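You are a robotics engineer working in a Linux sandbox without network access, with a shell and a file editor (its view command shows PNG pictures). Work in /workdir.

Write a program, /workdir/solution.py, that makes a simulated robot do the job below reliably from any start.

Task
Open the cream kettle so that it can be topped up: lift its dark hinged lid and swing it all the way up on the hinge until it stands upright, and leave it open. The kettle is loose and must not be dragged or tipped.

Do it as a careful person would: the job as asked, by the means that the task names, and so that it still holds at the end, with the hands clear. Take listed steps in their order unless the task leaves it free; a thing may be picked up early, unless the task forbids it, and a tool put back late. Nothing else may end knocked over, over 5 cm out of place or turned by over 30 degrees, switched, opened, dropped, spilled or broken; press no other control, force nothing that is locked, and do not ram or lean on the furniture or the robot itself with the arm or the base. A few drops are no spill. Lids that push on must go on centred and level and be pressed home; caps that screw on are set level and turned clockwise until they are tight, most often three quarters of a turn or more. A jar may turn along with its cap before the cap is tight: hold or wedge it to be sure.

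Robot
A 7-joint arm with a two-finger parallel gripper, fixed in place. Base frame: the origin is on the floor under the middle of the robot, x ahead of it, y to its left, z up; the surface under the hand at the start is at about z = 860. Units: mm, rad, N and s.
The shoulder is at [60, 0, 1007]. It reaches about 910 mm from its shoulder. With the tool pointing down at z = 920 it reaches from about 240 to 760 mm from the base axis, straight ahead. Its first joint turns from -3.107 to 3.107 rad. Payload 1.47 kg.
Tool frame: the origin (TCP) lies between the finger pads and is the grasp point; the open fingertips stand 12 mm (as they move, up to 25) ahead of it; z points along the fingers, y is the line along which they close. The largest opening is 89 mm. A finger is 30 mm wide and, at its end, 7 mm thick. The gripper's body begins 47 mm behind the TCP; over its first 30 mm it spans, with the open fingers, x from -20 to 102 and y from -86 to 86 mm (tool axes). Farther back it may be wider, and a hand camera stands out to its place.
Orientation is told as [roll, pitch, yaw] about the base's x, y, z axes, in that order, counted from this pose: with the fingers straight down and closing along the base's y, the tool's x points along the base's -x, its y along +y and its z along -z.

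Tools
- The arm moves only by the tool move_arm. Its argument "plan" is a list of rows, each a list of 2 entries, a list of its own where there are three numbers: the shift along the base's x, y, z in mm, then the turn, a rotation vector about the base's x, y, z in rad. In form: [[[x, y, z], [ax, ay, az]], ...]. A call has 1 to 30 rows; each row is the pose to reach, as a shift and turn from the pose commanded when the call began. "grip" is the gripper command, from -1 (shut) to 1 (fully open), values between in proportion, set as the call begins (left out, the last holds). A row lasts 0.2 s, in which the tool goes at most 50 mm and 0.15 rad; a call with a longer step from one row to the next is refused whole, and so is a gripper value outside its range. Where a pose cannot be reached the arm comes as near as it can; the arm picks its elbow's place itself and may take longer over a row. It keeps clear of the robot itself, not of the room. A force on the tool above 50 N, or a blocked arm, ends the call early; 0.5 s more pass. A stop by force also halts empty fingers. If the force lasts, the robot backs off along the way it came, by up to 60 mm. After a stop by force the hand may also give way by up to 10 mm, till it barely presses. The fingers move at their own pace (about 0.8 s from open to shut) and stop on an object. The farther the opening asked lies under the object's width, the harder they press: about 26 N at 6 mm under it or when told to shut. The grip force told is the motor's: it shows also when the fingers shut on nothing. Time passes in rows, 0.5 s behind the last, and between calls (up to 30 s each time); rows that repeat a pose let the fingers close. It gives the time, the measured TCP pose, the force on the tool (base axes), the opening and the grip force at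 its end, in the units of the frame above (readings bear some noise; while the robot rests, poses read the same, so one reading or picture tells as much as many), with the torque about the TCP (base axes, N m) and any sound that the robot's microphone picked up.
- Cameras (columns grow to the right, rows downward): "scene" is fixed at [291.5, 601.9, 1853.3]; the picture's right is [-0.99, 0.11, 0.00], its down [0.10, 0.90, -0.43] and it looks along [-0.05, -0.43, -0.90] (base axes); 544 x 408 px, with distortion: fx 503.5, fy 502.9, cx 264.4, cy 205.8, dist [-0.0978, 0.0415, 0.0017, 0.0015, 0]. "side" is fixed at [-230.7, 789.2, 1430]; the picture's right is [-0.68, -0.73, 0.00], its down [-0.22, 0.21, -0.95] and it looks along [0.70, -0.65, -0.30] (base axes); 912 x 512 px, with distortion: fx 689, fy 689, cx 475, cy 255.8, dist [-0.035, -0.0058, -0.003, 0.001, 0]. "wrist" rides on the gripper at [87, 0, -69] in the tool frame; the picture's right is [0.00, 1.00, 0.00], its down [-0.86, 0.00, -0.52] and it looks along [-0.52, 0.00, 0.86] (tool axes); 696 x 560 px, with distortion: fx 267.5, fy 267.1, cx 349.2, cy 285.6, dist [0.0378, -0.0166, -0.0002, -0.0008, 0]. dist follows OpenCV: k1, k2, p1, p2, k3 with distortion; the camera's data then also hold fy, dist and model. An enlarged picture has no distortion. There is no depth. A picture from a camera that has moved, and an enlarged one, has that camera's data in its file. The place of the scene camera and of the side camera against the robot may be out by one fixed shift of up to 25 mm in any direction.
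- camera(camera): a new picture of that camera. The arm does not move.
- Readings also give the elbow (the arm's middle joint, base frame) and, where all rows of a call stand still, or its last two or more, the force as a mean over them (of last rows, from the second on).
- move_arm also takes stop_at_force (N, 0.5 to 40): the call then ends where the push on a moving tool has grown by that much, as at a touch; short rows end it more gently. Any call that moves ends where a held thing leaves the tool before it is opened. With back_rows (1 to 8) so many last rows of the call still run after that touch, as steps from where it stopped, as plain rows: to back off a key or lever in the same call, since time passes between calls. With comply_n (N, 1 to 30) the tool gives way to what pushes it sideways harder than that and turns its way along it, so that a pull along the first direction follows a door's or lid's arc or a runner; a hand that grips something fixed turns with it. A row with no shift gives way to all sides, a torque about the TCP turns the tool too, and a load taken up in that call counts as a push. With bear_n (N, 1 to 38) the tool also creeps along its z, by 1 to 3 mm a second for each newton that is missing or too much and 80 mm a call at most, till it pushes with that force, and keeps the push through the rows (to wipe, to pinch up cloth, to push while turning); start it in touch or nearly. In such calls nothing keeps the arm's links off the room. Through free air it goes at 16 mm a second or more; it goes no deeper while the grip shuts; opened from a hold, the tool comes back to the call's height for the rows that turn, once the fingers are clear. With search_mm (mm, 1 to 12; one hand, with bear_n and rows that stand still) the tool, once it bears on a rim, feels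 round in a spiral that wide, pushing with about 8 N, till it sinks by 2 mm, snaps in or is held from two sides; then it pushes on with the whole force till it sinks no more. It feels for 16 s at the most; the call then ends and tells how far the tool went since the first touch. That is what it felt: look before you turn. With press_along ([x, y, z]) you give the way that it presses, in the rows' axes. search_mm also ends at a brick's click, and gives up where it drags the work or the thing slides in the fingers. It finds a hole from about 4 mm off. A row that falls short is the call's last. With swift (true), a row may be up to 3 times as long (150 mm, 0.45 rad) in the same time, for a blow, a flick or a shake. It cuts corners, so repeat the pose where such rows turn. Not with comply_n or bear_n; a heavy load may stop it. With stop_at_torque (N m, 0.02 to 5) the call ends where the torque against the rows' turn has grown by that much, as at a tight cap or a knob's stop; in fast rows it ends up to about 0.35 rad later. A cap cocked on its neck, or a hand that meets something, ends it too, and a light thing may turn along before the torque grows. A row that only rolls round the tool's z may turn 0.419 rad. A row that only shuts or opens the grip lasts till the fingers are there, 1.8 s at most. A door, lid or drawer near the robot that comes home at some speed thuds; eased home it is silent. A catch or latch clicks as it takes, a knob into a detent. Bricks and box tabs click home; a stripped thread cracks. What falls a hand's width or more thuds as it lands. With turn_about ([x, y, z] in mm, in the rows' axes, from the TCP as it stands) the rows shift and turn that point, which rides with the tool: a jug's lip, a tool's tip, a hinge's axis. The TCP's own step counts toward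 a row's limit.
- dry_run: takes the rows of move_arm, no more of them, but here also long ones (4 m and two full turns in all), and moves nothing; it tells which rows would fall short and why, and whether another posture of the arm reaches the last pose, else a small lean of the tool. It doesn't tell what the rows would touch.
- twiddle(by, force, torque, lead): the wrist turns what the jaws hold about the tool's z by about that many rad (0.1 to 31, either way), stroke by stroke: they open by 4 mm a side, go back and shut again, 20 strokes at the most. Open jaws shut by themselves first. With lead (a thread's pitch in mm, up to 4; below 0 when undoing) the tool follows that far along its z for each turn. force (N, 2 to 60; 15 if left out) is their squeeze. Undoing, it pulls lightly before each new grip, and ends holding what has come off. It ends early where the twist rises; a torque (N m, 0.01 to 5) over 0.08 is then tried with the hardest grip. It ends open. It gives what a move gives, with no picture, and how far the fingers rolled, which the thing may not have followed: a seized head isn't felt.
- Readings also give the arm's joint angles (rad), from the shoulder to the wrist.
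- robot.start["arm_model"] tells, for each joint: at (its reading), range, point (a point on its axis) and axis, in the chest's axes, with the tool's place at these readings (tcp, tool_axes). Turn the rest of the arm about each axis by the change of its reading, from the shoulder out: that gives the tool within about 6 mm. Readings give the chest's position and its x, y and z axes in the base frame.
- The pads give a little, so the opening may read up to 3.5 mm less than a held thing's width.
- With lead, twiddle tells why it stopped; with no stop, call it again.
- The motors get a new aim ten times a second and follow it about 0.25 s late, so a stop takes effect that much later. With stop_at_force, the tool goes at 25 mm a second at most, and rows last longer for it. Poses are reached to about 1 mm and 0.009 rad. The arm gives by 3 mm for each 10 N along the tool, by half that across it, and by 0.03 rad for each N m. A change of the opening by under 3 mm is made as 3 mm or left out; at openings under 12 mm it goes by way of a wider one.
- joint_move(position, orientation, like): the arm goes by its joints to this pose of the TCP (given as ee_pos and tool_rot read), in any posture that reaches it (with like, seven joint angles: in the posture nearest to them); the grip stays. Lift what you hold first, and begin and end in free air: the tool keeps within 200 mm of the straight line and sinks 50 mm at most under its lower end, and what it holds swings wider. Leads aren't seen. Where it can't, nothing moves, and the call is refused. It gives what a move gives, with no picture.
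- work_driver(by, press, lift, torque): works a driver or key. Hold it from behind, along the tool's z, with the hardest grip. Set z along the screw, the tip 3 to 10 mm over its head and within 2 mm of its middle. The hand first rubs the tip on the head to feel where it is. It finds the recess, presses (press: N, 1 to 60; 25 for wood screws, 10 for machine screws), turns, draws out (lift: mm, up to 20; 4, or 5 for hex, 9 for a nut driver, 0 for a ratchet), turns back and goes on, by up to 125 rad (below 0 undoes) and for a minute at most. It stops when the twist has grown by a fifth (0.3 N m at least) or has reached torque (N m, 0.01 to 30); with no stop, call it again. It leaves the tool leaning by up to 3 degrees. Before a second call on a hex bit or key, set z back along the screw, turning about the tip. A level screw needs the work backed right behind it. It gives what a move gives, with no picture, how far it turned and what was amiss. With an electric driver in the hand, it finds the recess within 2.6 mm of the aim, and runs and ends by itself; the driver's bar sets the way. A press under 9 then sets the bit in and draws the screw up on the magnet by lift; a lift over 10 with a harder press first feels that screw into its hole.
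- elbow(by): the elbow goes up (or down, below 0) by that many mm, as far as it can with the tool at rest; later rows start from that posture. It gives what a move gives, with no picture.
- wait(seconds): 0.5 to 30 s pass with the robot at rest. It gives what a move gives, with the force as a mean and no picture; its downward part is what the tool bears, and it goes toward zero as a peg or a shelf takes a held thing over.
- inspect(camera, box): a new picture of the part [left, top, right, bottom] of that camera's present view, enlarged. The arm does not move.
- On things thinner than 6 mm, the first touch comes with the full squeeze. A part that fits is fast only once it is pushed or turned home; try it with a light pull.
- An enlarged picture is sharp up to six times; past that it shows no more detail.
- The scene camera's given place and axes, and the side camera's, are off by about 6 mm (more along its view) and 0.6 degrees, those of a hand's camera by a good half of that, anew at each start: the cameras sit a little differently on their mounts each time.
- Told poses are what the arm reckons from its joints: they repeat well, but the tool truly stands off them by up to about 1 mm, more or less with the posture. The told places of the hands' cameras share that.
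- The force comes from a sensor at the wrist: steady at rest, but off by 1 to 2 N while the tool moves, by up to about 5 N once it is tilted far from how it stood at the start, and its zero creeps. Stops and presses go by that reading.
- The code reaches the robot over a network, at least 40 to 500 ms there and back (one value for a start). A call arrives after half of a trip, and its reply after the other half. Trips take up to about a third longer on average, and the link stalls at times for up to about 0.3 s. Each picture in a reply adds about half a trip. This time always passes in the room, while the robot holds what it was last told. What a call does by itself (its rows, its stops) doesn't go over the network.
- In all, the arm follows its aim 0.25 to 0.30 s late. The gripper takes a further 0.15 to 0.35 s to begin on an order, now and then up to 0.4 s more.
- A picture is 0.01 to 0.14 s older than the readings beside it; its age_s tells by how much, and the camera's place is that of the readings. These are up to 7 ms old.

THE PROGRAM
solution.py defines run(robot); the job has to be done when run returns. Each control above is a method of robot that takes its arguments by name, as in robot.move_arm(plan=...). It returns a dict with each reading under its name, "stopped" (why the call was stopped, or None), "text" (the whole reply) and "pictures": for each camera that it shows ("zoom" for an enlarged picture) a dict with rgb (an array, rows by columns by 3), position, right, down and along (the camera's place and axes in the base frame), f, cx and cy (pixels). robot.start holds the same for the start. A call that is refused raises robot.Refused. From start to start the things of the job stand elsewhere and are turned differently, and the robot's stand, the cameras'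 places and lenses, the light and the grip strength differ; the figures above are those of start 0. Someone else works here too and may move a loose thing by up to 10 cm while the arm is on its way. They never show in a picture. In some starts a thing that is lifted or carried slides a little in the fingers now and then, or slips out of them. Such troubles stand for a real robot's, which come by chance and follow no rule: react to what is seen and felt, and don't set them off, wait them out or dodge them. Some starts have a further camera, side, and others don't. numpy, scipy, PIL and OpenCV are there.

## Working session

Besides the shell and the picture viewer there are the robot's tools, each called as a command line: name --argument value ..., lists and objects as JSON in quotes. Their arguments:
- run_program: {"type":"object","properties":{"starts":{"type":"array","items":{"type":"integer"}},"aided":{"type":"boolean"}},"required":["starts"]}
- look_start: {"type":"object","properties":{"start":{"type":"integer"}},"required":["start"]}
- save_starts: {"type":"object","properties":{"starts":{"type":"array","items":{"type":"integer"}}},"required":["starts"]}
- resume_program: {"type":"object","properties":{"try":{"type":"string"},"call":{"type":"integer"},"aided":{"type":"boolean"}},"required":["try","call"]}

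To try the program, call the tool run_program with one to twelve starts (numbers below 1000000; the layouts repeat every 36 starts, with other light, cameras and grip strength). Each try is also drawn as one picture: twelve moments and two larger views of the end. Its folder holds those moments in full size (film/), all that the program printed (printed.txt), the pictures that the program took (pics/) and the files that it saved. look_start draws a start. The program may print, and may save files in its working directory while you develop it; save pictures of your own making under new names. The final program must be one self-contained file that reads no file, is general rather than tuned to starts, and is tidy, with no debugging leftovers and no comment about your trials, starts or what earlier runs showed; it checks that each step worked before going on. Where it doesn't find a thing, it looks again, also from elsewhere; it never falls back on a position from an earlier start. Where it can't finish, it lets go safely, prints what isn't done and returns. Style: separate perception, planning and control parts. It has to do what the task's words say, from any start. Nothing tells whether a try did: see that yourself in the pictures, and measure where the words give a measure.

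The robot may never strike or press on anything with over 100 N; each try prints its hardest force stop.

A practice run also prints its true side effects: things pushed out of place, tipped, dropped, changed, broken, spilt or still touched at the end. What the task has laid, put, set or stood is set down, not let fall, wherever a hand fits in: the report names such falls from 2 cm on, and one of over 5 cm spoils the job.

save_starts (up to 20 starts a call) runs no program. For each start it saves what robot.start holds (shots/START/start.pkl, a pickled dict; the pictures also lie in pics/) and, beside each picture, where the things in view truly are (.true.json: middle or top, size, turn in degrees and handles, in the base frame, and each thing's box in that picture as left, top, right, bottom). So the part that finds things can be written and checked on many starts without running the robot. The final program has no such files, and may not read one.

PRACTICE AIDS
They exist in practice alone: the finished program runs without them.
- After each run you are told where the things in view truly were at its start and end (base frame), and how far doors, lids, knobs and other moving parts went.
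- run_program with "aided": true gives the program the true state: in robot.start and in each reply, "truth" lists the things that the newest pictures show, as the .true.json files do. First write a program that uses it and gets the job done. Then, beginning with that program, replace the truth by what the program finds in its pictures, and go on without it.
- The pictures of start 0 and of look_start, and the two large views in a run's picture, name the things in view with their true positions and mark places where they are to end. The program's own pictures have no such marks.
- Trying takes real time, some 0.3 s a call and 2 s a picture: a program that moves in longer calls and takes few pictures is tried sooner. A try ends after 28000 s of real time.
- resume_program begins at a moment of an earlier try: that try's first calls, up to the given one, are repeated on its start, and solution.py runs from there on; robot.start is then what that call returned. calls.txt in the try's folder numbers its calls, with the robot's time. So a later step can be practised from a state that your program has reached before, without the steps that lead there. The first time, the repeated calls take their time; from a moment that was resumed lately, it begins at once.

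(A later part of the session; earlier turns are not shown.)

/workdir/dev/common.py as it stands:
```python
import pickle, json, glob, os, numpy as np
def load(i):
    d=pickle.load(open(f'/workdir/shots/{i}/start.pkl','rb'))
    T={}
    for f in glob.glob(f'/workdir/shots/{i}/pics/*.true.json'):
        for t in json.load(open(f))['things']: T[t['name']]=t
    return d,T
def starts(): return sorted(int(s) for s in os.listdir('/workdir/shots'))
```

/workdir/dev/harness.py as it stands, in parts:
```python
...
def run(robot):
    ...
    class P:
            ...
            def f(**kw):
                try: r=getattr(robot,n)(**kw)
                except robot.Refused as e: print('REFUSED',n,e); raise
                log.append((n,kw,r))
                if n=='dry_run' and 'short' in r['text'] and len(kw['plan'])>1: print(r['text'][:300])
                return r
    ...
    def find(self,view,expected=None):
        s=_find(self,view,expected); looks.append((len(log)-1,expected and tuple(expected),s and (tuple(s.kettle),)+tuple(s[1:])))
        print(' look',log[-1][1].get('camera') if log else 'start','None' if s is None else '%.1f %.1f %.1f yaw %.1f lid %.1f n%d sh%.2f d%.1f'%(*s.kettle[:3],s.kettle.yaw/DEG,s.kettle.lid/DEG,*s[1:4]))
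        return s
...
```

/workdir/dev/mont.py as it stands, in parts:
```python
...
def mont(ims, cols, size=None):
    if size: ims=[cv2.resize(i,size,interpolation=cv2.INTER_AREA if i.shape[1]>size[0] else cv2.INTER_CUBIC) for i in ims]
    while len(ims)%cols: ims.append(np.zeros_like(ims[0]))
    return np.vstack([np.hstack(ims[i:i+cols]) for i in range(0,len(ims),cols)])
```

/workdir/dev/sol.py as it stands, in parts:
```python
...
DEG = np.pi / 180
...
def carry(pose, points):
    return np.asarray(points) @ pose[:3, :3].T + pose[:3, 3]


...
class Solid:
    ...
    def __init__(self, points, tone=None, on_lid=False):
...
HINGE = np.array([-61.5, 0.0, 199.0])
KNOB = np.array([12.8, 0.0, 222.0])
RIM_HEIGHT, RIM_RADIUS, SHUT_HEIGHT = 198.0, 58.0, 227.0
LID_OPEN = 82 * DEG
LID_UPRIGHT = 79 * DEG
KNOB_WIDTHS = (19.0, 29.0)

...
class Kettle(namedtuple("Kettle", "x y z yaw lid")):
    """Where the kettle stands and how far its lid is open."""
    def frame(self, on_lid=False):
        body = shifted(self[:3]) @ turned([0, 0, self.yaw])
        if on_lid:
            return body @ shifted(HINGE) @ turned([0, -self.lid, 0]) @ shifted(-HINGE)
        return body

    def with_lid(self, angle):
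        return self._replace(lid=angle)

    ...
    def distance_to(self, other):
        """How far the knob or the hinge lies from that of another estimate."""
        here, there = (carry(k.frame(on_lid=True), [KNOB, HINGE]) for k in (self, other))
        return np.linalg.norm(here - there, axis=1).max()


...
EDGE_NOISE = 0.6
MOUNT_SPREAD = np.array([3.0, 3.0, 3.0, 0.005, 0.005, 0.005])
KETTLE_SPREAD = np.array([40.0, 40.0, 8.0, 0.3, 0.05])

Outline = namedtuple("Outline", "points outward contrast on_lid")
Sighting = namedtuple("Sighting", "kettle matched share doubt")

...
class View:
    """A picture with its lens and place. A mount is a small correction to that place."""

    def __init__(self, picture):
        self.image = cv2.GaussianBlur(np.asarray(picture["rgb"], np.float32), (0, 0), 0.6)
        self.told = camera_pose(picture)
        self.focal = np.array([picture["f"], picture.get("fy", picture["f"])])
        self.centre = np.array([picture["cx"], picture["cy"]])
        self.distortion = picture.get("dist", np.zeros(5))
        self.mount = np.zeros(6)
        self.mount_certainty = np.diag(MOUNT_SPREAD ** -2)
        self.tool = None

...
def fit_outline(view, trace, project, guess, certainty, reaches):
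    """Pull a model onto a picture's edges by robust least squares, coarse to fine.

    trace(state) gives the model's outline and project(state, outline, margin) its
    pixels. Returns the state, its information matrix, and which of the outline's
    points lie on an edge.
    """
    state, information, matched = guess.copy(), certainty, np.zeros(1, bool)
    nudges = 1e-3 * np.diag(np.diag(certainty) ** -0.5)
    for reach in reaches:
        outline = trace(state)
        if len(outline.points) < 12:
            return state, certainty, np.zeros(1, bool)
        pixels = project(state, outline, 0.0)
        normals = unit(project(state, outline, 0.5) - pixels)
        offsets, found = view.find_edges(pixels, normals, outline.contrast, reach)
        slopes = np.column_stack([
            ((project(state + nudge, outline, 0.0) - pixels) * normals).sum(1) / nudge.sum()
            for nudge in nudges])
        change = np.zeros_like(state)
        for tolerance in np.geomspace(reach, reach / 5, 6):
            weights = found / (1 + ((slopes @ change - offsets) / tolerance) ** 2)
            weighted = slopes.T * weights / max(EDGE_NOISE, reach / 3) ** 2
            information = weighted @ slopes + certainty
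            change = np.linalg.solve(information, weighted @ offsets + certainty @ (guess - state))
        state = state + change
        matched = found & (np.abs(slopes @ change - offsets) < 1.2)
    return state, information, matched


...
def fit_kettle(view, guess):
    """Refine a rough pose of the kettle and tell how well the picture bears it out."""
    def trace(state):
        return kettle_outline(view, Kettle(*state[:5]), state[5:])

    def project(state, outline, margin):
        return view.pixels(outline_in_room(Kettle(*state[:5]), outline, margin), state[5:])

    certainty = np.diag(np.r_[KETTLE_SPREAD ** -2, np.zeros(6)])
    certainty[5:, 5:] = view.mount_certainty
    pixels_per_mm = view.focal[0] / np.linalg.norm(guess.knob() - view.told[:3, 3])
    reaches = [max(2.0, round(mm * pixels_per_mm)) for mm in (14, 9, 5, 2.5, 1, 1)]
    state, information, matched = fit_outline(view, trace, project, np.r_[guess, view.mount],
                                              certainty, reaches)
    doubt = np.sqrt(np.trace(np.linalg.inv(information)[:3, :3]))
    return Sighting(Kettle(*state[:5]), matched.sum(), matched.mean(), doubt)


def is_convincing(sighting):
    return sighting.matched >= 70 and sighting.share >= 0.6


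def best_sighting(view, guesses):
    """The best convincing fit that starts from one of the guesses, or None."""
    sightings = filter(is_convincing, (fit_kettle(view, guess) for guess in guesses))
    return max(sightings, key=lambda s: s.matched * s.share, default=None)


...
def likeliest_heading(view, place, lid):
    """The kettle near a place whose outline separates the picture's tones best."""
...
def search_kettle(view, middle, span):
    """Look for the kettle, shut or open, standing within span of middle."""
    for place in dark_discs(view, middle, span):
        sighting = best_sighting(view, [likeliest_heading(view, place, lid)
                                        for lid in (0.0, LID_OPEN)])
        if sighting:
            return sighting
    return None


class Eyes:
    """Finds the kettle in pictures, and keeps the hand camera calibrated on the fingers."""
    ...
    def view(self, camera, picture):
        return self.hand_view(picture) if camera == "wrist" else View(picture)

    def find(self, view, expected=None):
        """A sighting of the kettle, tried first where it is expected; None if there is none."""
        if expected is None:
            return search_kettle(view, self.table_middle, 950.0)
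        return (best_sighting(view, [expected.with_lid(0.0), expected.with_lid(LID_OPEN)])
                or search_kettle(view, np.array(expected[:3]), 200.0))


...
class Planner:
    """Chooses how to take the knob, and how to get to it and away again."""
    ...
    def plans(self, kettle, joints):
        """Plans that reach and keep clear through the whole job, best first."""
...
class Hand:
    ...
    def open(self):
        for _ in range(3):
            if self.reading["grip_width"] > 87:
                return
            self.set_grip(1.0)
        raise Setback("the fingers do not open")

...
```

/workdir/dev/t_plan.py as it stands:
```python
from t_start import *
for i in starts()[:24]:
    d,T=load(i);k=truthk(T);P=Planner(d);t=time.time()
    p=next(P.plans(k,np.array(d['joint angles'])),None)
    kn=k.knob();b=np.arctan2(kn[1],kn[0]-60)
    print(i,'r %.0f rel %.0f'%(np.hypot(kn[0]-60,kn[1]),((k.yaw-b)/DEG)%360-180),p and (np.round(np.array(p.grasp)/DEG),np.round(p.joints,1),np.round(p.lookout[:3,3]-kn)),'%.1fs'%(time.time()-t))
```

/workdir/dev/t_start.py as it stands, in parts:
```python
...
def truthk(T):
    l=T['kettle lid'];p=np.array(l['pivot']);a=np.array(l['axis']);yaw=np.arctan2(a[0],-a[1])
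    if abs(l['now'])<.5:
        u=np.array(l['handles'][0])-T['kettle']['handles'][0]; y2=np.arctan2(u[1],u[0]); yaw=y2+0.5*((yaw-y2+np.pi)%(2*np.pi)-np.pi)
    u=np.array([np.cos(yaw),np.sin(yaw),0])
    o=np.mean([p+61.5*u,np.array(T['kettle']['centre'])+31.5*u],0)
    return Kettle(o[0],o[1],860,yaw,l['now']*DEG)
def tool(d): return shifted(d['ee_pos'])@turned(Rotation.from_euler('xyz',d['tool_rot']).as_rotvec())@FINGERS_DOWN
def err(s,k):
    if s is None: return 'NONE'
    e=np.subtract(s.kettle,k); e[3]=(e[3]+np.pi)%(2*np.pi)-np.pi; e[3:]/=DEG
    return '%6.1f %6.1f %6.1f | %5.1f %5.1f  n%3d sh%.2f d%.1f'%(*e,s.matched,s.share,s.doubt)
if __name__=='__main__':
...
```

```bash
cd /workdir/dev; cat > t_close.py <<'E'
import pickle,glob,sol
from t_start import *
from multiprocessing import Pool
def one(f):
    st,log,looks=pickle.load(open(f,'rb'))
    k=truthk({t['name']:t for t in st['truth']})
    E=Eyes(st['pictures']['wrist'],tool(st),860)
    j=[i for i,(n,kw,r) in enumerate(log) if n=='camera']
    g=[i for i,(n,kw,r) in enumerate(log) if n=='move_arm' and kw.get('stop_at_force')==4][1]
    views=[]
    for i in j:
        if i>g+1: break
        c=log[i][1]['camera']; views.append(E.view(c,log[i][2]['pictures'][c]))
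    out=[]
    for v in views[-3:]:
        row=[]
        for sp in (0.05,0.0005):
            sol.KETTLE_SPREAD[4]=sp
            s=fit_kettle(v,k)
            e=(carry(s.kettle.frame(True),[KNOB,HINGE])-carry(k.frame(True),[KNOB,HINGE]))@k.frame()[:3,:3]
            row.append(np.r_[e.ravel(),s.matched,s.share])
        out.append(row)
    return np.array(out)
if __name__=='__main__':
    fs=sorted(glob.glob('../runs/009_start*/log.pkl')+glob.glob('../runs/010_start*/log.pkl'),key=lambda s:int(s.split('start')[1].split('/')[0]))
    A=np.array(Pool(4).map(one,fs)); np.set_printoptions(precision=2,suppress=True,linewidth=200)
    for v in range(3):
        for m in range(2): print(v,m,'mean',A[:,v,m].mean(0),'sd',A[:,v,m].std(0)[:6],'min',A[:,v,m,6:].min(0))
    for m in range(2): print('avg12',m,A[:,1:,m].mean(1).std(0)[:6],'avg012',A[:,:,m].mean(1).std(0)[:6])
    for i in range(24): print(i,A[i,1,1],A[i,2,1])
E
OMP_NUM_THREADS=1 python t_close.py; nproc
```

```text
0 0 mean [  0.52  -0.06  -0.42   0.39  -0.14   0.02 157.83   0.92] sd [1.06 0.91 0.8  1.04 0.92 1.11] min [115.     0.78]
0 1 mean [  0.4   -0.05  -0.32   0.4   -0.14  -0.32 156.54   0.92] sd [1.02 0.92 0.81 1.02 0.96 0.81] min [115.     0.76]
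1 0 mean [  0.57  -0.08  -0.36   0.45  -0.15   0.03 142.33   0.91] sd [1.11 0.87 0.69 1.02 0.92 0.79] min [96.    0.67]
1 1 mean [  0.44  -0.08  -0.3    0.44  -0.15  -0.29 140.58   0.91] sd [0.98 0.9  0.64 0.98 0.94 0.64] min [96.    0.67]
2 0 mean [  0.49  -0.13  -0.27   0.39  -0.22   0.07 116.96   0.89] sd [0.92 0.96 0.74 0.9  0.93 0.79] min [65.    0.63]
2 1 mean [  0.37  -0.14  -0.19   0.37  -0.23  -0.19 116.62   0.89] sd [0.88 1.01 0.7  0.88 0.94 0.7 ] min [65.    0.64]
avg12 0 [1.   0.91 0.7  0.95 0.92 0.74] avg012 [0.99 0.9  0.71 0.97 0.91 0.81]
avg12 1 [0.92 0.95 0.66 0.92 0.93 0.66] avg012 [0.94 0.93 0.69 0.94 0.93 0.69]
0 [  0.53  -1.65   0.33   0.53  -1.94   0.33 186.     0.92] [  0.42  -1.89   0.59   0.42  -2.01   0.59 151.     0.88]
1 [  0.87  -0.22  -1.74   0.87  -0.48  -1.74 151.     0.98] [  0.62  -0.08  -1.86   0.62  -0.26  -1.87 155.     0.98]
2 [ -1.73   0.34   0.49  -1.73   0.02   0.49 151.     0.95] [ -1.57   0.26   0.84  -1.57  -0.05   0.84 126.     0.82]
3 [  1.76   0.91   0.22   1.76   0.71   0.22 132.     0.99] [ 1.51  0.95  0.15  1.51  0.76  0.15 69.    0.95]
4 [  1.88   0.41   0.37   1.88   0.19   0.38 111.     0.92] [ 0.89 -0.4  -0.25  0.89 -0.39 -0.25 72.    0.99]
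5 [  0.95   0.06   0.4    0.95  -0.32   0.4  162.     0.99] [  0.94  -0.42   0.88   0.94  -0.67   0.88 150.     0.96]
6 [ -0.04   1.92  -0.58  -0.04   1.41  -0.58 166.     0.67] [ -0.07   2.18  -0.65  -0.07   1.72  -0.65 162.     0.66]
7 [  1.01   0.43  -0.17   1.01   0.6   -0.17 156.     0.96] [  1.2    0.11   0.08   1.2    0.25   0.08 138.     0.88]
8 [  1.16   0.52  -1.27   1.16   0.47  -1.27 133.     0.88] [ 0.78  0.91 -0.81  0.78  0.81 -0.81 99.    0.92]
9 [  1.26  -1.32  -0.48   1.26  -1.47  -0.48 120.     0.83] [ 1.14 -1.38 -0.32  1.14 -1.42 -0.32 94.    0.85]
10 [ -0.51   0.25  -0.69  -0.51  -0.13  -0.69 136.     0.95] [ -0.73   0.27  -0.84  -0.73  -0.13  -0.84 103.     0.98]
11 [  1.31   0.3    0.04   1.31   0.66   0.04 133.     0.8 ] [ 1.67  0.48  0.18  1.67  0.44  0.17 89.    0.66]
12 [ -0.65   0.91  -0.8   -0.65   1.    -0.8  139.     0.99] [ -0.45   0.59  -0.63  -0.45   0.73  -0.63 149.     0.95]
13 [  1.92  -0.06  -1.26   1.92  -0.26  -1.26 129.     0.9 ] [  1.81   0.06  -1.2    1.8   -0.13  -1.2  102.     0.98]
14 [-0.2  -0.08  0.04 -0.2  -0.06  0.03 96.    0.91] [ 0.19 -0.02  0.31  0.19 -0.04  0.31 65.    0.98]
15 [  0.8   -0.03   0.01   0.8   -0.17   0.01 160.     0.95] [  0.66   0.12   0.15   0.66   0.     0.15 146.     0.96]
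16 [ -1.64  -0.12  -1.17  -1.64  -0.56  -1.17 145.     0.99] [ -1.57   0.16  -0.96  -1.57  -0.33  -0.96 136.     0.91]
17 [  0.85  -0.79  -0.15   0.85  -0.45  -0.14 162.     0.95] [ 0.35 -1.04  0.08  0.35 -0.69  0.08 84.    0.91]
18 [ 0.15 -2.17  0.91  0.15 -2.46  0.9  96.    0.88] [ 0.38 -2.51  1.09  0.38 -2.67  1.09 65.    0.97]
19 [ -0.75  -0.32   0.02  -0.75  -0.08   0.02 159.     0.93] [ -0.73  -0.39   0.13  -0.73  -0.13   0.13 155.     0.93]
20 [ -0.24  -1.21  -0.12  -0.24  -1.    -0.12 154.     0.98] [ -0.19  -1.21  -0.11  -0.19  -1.12  -0.11 141.     0.9 ]
21 [  0.41   0.22  -0.91   0.41   0.46  -0.91 146.     0.99] [  0.35   0.32  -0.91   0.35   0.6   -0.91 150.     0.98]
22 [  0.37  -1.12  -0.2    0.37  -1.17  -0.19 109.     0.72] [ 0.3  -1.4   0.09  0.3  -1.11  0.09 90.    0.64]
23 [  0.98   0.86  -0.39   0.98   1.34  -0.39 142.     0.79] [  0.93   0.97  -0.67   0.93   0.42  -0.67 108.     0.7 ]
2
```

```bash
cd /workdir/dev; OMP_NUM_THREADS=1 python t_plan.py; cat mont.py; python - <<'E'
from PIL import Image
ims=[Image.open(f'/workdir/shots/{i}/pics/000_side.png').resize((608,341)) for i in (0,7,8,17,22,16)]
W=Image.new('RGB',(1216,1023))
for k,im in enumerate(ims): W.paste(im,((k%2)*608,(k//2)*341))
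W.save('/tmp/m.png')
E
```

```text
0 r 541 rel -97 (array([15., 24., 24.]), array([ 1.2,  0.3, -0.1,  1.2, -0.4,  1.7,  1.6]), array([-23.,  14.,  78.])) 0.9s
1 r 567 rel -84 (array([45., 36., 36.]), array([ 0.3, -0.1,  0.3,  1.8, -0.5,  1.1,  1.1]), array([-41.,  11.,  70.])) 0.9s
2 r 458 rel -82 (array([60., 36., 36.]), array([ 0. , -1. ,  0.7,  2.3,  0.7,  1.1, -0.1]), array([-33., -27.,  70.])) 1.1s
3 r 679 rel -160 (array([180.,  24.,   5.]), array([ 0.3,  0.4,  0.3,  1.2,  0.1,  1.2, -0.4]), array([-16., -22.,  78.])) 1.0s
4 r 570 rel -32 (array([75., 80., 80.]), array([ 0.4, -0.2,  0.1,  2.3,  1.6,  1.2, -2. ]), array([ 13., -78.,  56.])) 0.9s
5 r 683 rel -87 (array([75., 36., 36.]), array([ 1. ,  0.1, -0.2,  1.6, -0.2,  0.8,  0.3]), array([-35., -25.,  70.])) 1.0s
6 r 542 rel -174 (array([ 75., -24., -24.]), array([0.5, 0.3, 0.1, 1.2, 0.4, 1.7, 1.5]), array([ 17., -21.,  78.])) 1.0s
7 r 660 rel 120 (array([-90.,  24.,  24.]), array([ 1. ,  0.3,  0.1,  1.2,  0.2,  1.3, -0.6]), array([  4., -27.,  78.])) 1.0s
8 r 640 rel -141 (array([150.,  24.,  24.]), array([ 1.7,  0.2, -0.7,  1.4,  0.3,  1.2, -0.3]), array([ -7., -26.,  78.])) 1.0s
9 r 684 rel -74 (array([90., 48., 48.]), array([ 0.8,  0. , -0. ,  1.9,  0.6,  0.5, -0.7]), array([-22., -52.,  60.])) 1.1s
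10 r 782 rel -88 (array([90., 48., 48.]), array([ 1.2,  0.3, -0.3,  1.5,  0.2,  0.5, -0.2]), array([-30., -47.,  60.])) 1.1s
11 r 549 rel 151 (array([-180.,   12.,   12.]), array([ 1.1,  0.1, -0.1,  1.4, -0.1,  1.5,  0.6]), array([-9., -4., 82.])) 1.2s
12 r 624 rel 114 (array([-60.,  36.,  36.]), array([ 0.1,  0.2,  0.5,  1.4,  0.5,  1.3, -1.2]), array([  8., -42.,  70.])) 1.1s
13 r 591 rel -70 (array([90., 48., 48.]), array([ 0.7, -0.3,  0.1,  2.2,  0.7,  0.6, -0.9]), array([-17., -53.,  60.])) 1.1s
14 r 502 rel -7 (array([60., 90., 90.]), array([ 0.1, -0.2,  0. ,  2.3,  1.5,  1.6, -2.1]), array([ 17., -80.,  85.])) 1.1s
15 r 411 rel 89 (array([ 0., 24., 24.]), array([ 0.6, -0.1, -0. ,  1.7,  0.4,  1.7, -1.8]), array([ 20., -18.,  78.])) 1.1s
16 r 647 rel 93 (array([-45.,  36.,  36.]), array([-0.4,  0.2,  0.1,  1.4,  0.5,  1.2, -1.2]), array([-29., -31.,  70.])) 1.1s
17 r 657 rel -164 (array([-165.,   24.,   24.]), array([ 0.9,  0.3,  0.2,  1.2,  0.2,  1.3, -0.6]), array([  3., -27.,  78.])) 1.2s
18 r 491 rel -2 (array([75., 90., 90.]), array([-0.2,  0.2,  0.1,  1.9,  1.4,  1.9, -2.1]), array([ 29., -77.,  85.])) 1.2s
19 r 618 rel -127 (array([75., 24., 24.]), array([ 0.8,  0.3, -0.1,  1.2, -0.3,  1.4,  1.1]), array([-25.,  10.,  78.])) 1.2s
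20 r 480 rel 97 (array([-30.,  36.,  36.]), array([-0.2, -0.1,  0.6,  1.8,  0.7,  1.6, -1.7]), array([ 19., -38.,  70.])) 1.1s
21 r 610 rel -99 (array([30., 36., 36.]), array([ 0.9,  0.4, -0.2,  1.2, -0.6,  1.5,  1.5]), array([-32.,  28.,  70.])) 1.1s
22 r 641 rel 163 (array([180.,  36., -10.]), array([-0.5, -0.5,  1.4,  1.8,  0.5,  0.9,  0. ]), array([-30., -30.,  70.])) 1.1s
23 r 621 rel -175 (array([ 45., -24., -24.]), array([0.1, 0.3, 0.1, 1.2, 0.3, 1.4, 2.1]), array([-11., -25.,  78.])) 1.1s
import cv2, numpy as np, sys
def mont(ims, cols, size=None):
    if size: ims=[cv2.resize(i,size,interpolation=cv2.INTER_AREA if i.shape[1]>size[0] else cv2.INTER_CUBIC) for i in ims]
    while len(ims)%cols: ims.append(np.zeros_like(ims[0]))
    return np.vstack([np.hstack(ims[i:i+cols]) for i in range(0,len(ims),cols)])
```

View /tmp/m.png

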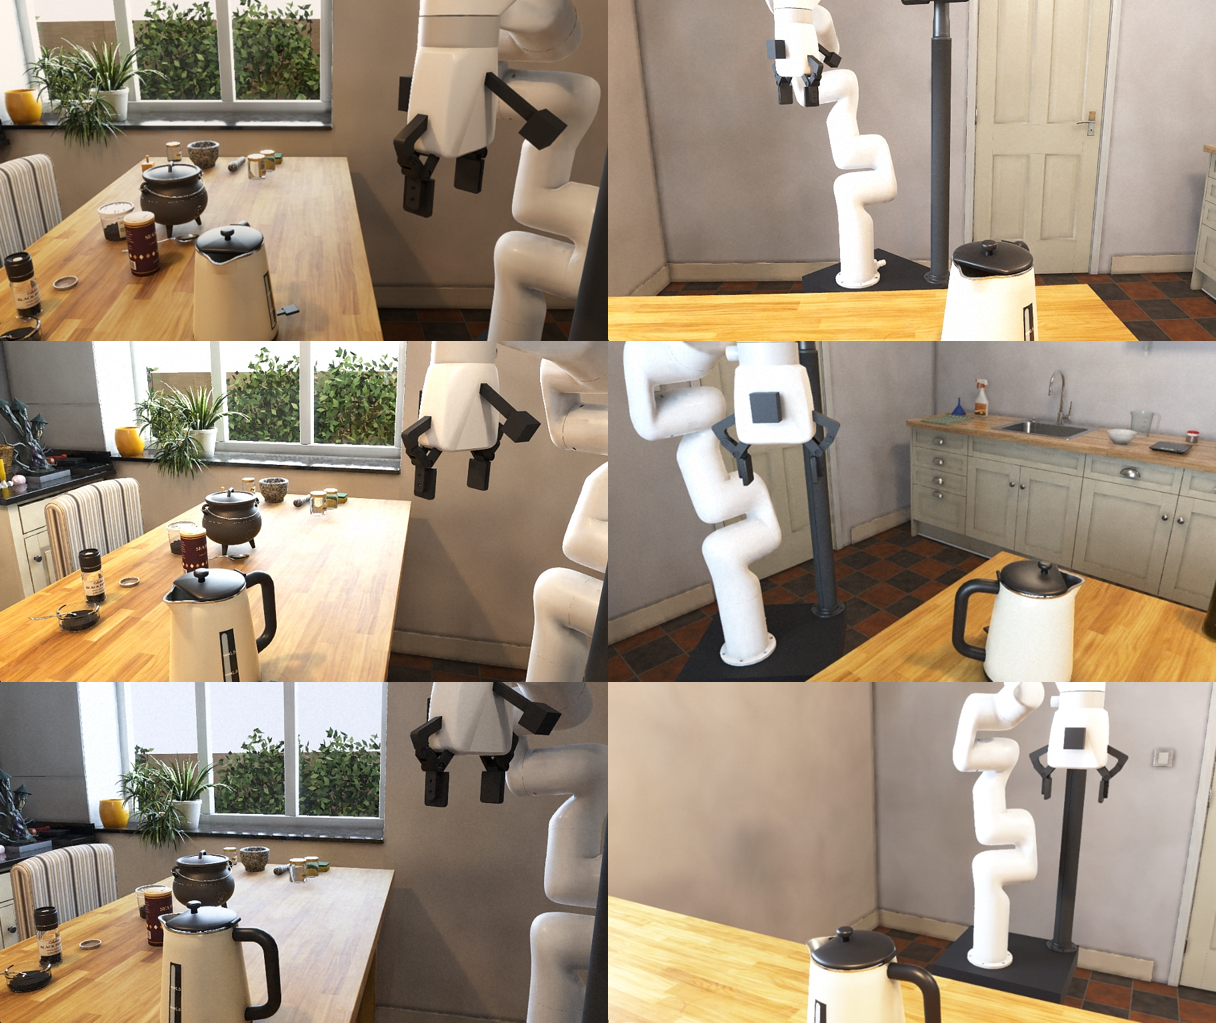

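```bash
cd /workdir/dev; cat > t_map.py <<'E'
from t_start import *
from multiprocessing import Pool
d,T=load(0);P=Planner(d)
def one(a):
    r,rel=a;b=45*DEG
    k=Kettle(60+r*np.cos(b),r*np.sin(b),860,b+np.pi+rel*DEG,0)
    g=P.plans(k,np.array(d['joint angles']),*([{}] if 'failures' in Planner.plans.__code__.co_varnames else []))
    p=next(g,None)
    return '%13s'%('-' if p is None else '%d,%d,%d'%tuple(np.round(np.array(p.grasp)/DEG)))
rs=[300,350,400,500,600,650,700,750,800,850,900]
with Pool(2) as pool:
  print('rel ',' '.join('%13d'%r for r in rs))
  for rel in (0,-15,-30,-45,-60,-90,-120,-150,-180,30,150):
    print('%4d'%rel,' '.join(pool.map(one,[(r,rel) for r in rs])),flush=True)
E
time OMP_NUM_THREADS=1 python t_map.py
```

```text
rel            300           350           400           500           600           650           700           750           800           850           900
   0      60,60,60      60,70,70      60,80,80      90,90,90             -             -             -             -             -             -             -
 -15      60,48,48      75,60,60      60,70,70      75,80,80      90,90,90             -             -             -             -             -             -
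 -30      60,36,36      60,48,48      75,60,60      75,70,70      75,80,80      75,90,90      90,90,90             -             -             -             -
 -45      45,24,24      60,36,36      75,36,36      75,60,60      75,70,70      75,80,80      75,90,90      90,90,90             -             -             -
 -60      45,24,24      60,36,36      60,36,36      60,48,48      90,60,60      90,60,60      90,70,70      90,80,80      90,90,90             -             -
 -90      30,36,36      30,36,36      60,36,36      30,36,36      45,36,36      60,36,36      75,36,36      75,48,48      90,48,48      90,60,60      90,80,80
-120      15,36,36      30,36,36      30,36,36      30,36,36      75,24,24      90,24,24     105,36,36     120,36,36     105,48,48     105,80,80     105,80,80
-150     -15,24,24      15,36,36      15,36,36      -165,0,0    -180,24,24    -180,24,24      180,36,5      180,48,5      180,60,5      180,60,5             -
-180      30,60,60      45,60,60     -75,36,36    180,24,-10   -60,-24,-24   -45,-24,-24   -30,-24,-24      180,36,5      180,48,5      180,60,5             -
  30     -60,36,36     -60,48,48     -75,60,60     -75,70,70     -75,80,80     -75,90,90     -90,90,90             -             -             -             -
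 150      15,24,24     -15,36,36     -15,36,36       -15,0,0    -180,24,24    -180,24,24      180,36,5      180,48,5      180,60,5      180,60,5             -
real	1m11.430s
user	2m9.808s
sys	0m0.677s
```

```bash
cd /workdir/dev; cp sol.py sol_v1.py; python - <<'E'
s=open('sol.py').read()
def rep(a,b,n=1):
    global s
    assert s.count(a)==n,(a,s.count(a))
    s=s.replace(a,b)

rep('''LID_OPEN = 82 * DEG
LID_UPRIGHT = 79 * DEG
''','''LID_FREE = 8 * DEG       # clear of its catch
LID_STAYS = 72 * DEG     # any lower, and it falls shut when let go
LID_UPRIGHT = 79 * DEG   # at its stop, as far as the hand camera can tell
LID_OPEN = 82 * DEG      # at its stop
''')

# ---- perception
rep('''MOUNT_SPREAD = np.array([3.0, 3.0, 3.0, 0.005, 0.005, 0.005])
''','''HAND_MOUNT_SPREAD = np.repeat([3.0, 0.005], 3)
ROOM_MOUNT_SPREAD = np.repeat([15.0, 0.01], 3)
''')
rep('"kettle matched share doubt"','"kettle matched share"')
rep('def __init__(self, picture):','def __init__(self, picture, mount_spread=HAND_MOUNT_SPREAD):')
rep('np.diag(MOUNT_SPREAD ** -2)','np.diag(mount_spread ** -2)')
rep('(np.abs(slopes @ change - offsets) < 1.2)','(np.abs(slopes @ change - offsets) < 0.6 * reach)')
rep('''    state, information, matched = fit_outline(view, trace, project, np.r_[guess, view.mount],
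                                              certainty, reaches)
    doubt = np.sqrt(np.trace(np.linalg.inv(information)[:3, :3]))
    return Sighting(Kettle(*state[:5]), matched.sum(), matched.mean(), doubt)


def is_convincing(sighting):
    return sighting.matched >= 70 and sighting.share >= 0.6


def best_sighting(view, guesses):
    """The best convincing fit that starts from one of the guesses, or None."""
    sightings = filter(is_convincing, (fit_kettle(view, guess) for guess in guesses))
    return max(sightings, key=lambda s: s.matched * s.share, default=None)
''','''    state, _, matched = fit_outline(view, trace, project, np.r_[guess, view.mount],
                                    certainty, reaches)
    return Sighting(Kettle(*state[:5]), matched.sum(), matched.mean())


def best_sighting(view, guesses, least_matched):
    """The best convincing fit that starts from one of the guesses, or None."""
    sightings = (fit_kettle(view, guess) for guess in guesses)
    convincing = [s for s in sightings if s.matched >= least_matched and s.share >= 0.6]
    return max(convincing, key=lambda s: s.matched * s.share, default=None)
''')
rep('''        sighting = best_sighting(view, [likeliest_heading(view, place, lid)
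                                        for lid in (0.0, LID_OPEN)])
''','''        guesses = [likeliest_heading(view, place, lid) for lid in (0.0, LID_OPEN)]
        sighting = best_sighting(view, guesses, least_matched=70)
''')
rep('''else View(picture)
''','''else View(picture, ROOM_MOUNT_SPREAD)
''')
rep('''        return (best_sighting(view, [expected.with_lid(0.0), expected.with_lid(LID_OPEN)])
                or search_kettle''','''        guesses = [expected.with_lid(0.0), expected.with_lid(LID_OPEN)]
        return (best_sighting(view, guesses, least_matched=45)
                or search_kettle''')
open('sol.py','w').write(s)
t=open('t_start.py').read().replace(" sh%.2f d%.1f'%(*e,s.matched,s.share,s.doubt)"," sh%.2f'%(*e,s.matched,s.share)")
open('t_start.py','w').write(t)
E
cat > t_moved.py <<'E'
# tracking with a stale expectation: the kettle was moved by 10..100 mm and turned
import pickle,glob,sol
from t_start import *
from multiprocessing import Pool
def one(f):
    st,log,looks=pickle.load(open(f,'rb'));rng=np.random.default_rng(len(log)+int(f.split('start')[1].split('/')[0]))
    k=truthk({t['name']:t for t in st['truth']})
    E=Eyes(st['pictures']['wrist'],tool(st),860)
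    g=[i for i,(n,kw,r) in enumerate(log) if n=='move_arm' and kw.get('stop_at_force')==4][1]
    views=[E.view(kw['camera'],r['pictures'][kw['camera']]) for n,kw,r in log[:g+2] if n=='camera']
    out=[]
    for vi,v in enumerate(views[-3:]):
        for dist in (12,25,50,100):
            a=rng.uniform(0,6.3); e=k._replace(x=k.x+dist*np.cos(a),y=k.y+dist*np.sin(a),yaw=k.yaw+rng.uniform(-.3,.3)*dist/100)
            s=E.find(v,e)
            if s is None or s.kettle.distance_to(k)>3.5: out.append('%s view%d dist%d %s toexp %s'%(f.split('/')[2],vi,dist,err(s,k),s and round(s.kettle.distance_to(e))))
    return out
if __name__=='__main__':
    fs=sorted(glob.glob('../runs/009_start*/log.pkl')+glob.glob('../runs/010_start*/log.pkl'),key=lambda s:int(s.split('start')[1].split('/')[0]))
    for o in Pool(2).imap(one,fs):
        for l in o: print(l,flush=True)
E
time OMP_NUM_THREADS=1 python t_moved.py
```

```text
009_start3 view2 dist50 NONE toexp None
009_start3 view2 dist100 NONE toexp None
009_start8 view0 dist25   -0.5    0.4   -2.6 |  11.4   1.3  n 85 sh0.60 toexp 27
009_start8 view2 dist25   -0.5    3.2    7.4 |  -0.2  82.0  n 80 sh0.73 toexp 110
009_start11 view0 dist25    1.4    1.6    0.6 |  15.9  -1.1  n101 sh0.61 toexp 30
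009_start11 view1 dist12    1.0    0.9    0.6 | -12.1  -0.6  n112 sh0.67 toexp 15
009_start11 view1 dist50    2.0    1.8    1.8 |  31.4  -1.5  n 88 sh0.65 toexp 57
009_start11 view2 dist25    1.3    1.0    0.3 |  -4.8  -0.2  n 87 sh0.64 toexp 25
009_start11 view2 dist50 NONE toexp None
009_start11 view2 dist100    1.8    1.5    0.4 |  39.8   0.1  n 70 sh0.68 toexp 106
010_start14 view2 dist50 NONE toexp None
010_start14 view2 dist100 NONE toexp None
010_start17 view2 dist25    1.3    0.7    0.7 |  -8.6  -0.8  n 68 sh0.69 toexp 28
010_start18 view0 dist12   -2.0    0.9    2.3 |   0.4  -0.3  n115 sh0.92 toexp 12
010_start18 view0 dist25   -2.0    0.9    2.3 |   0.4  -0.2  n115 sh0.92 toexp 23
010_start18 view0 dist100   -2.0    0.9    2.3 |   0.4  -0.2  n115 sh0.92 toexp 103
010_start18 view2 dist25   -5.1    0.6    4.0 |  -1.2  -3.5  n 67 sh0.92 toexp 20
010_start18 view2 dist50 NONE toexp None
010_start18 view2 dist100 NONE toexp None
010_start22 view2 dist50    4.9    4.7   -8.0 |   4.6  78.2  n 90 sh0.64 toexp 111
real	2m19.862s
user	4m8.943s
sys	0m3.963s
```

```bash
cd /workdir/dev; cat > t_draw.py <<'E'
import pickle,glob,sol
from t_start import *
from mont import mont
def draw(v,guess):
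    rec={}
    fe=v.find_edges
    def spy(p,n,c,r):
        o=fe(p,n,c,r); rec.update(p=p,n=n,o=o,r=r); return o
    v.find_edges=spy; s=fit_kettle(v,guess); del v.find_edges
    im=np.ascontiguousarray((255*(v.image/255).clip(0,1)**.7).astype(np.uint8)[...,::-1])
    for p,o,f in zip(rec['p'],*rec['o']):
        cv2.circle(im,tuple(int(round(x)) for x in p),2,(0,255,0) if f and abs(o)<.6*rec['r'] else (0,0,255),-1)
    cv2.putText(im,'n%d sh%.2f'%(s.matched,s.share),(10,30),0,.8,(255,0,0),2)
    return im
if __name__=='__main__':
  ims=[]
  for f,vi in [('009_start6',1),('009_start11',1),('009_start11',2),('010_start22',1),('010_start23',1),('009_start8',2)]:
    st,log,looks=pickle.load(open(f'../runs/{f}/log.pkl','rb'))
    k=truthk({t['name']:t for t in st['truth']})
    E=Eyes(st['pictures']['wrist'],tool(st),860)
    g=[i for i,(n,kw,r) in enumerate(log) if n=='move_arm' and kw.get('stop_at_force')==4][1]
    views=[E.view(kw['camera'],r['pictures'][kw['camera']]) for n,kw,r in log[:g+2] if n=='camera']
    ims.append(draw(views[-3:][vi],k))
  cv2.imwrite('/tmp/m.png',mont(ims,3,(600,483)))
E
python t_draw.py
```

```text
(no output)
```

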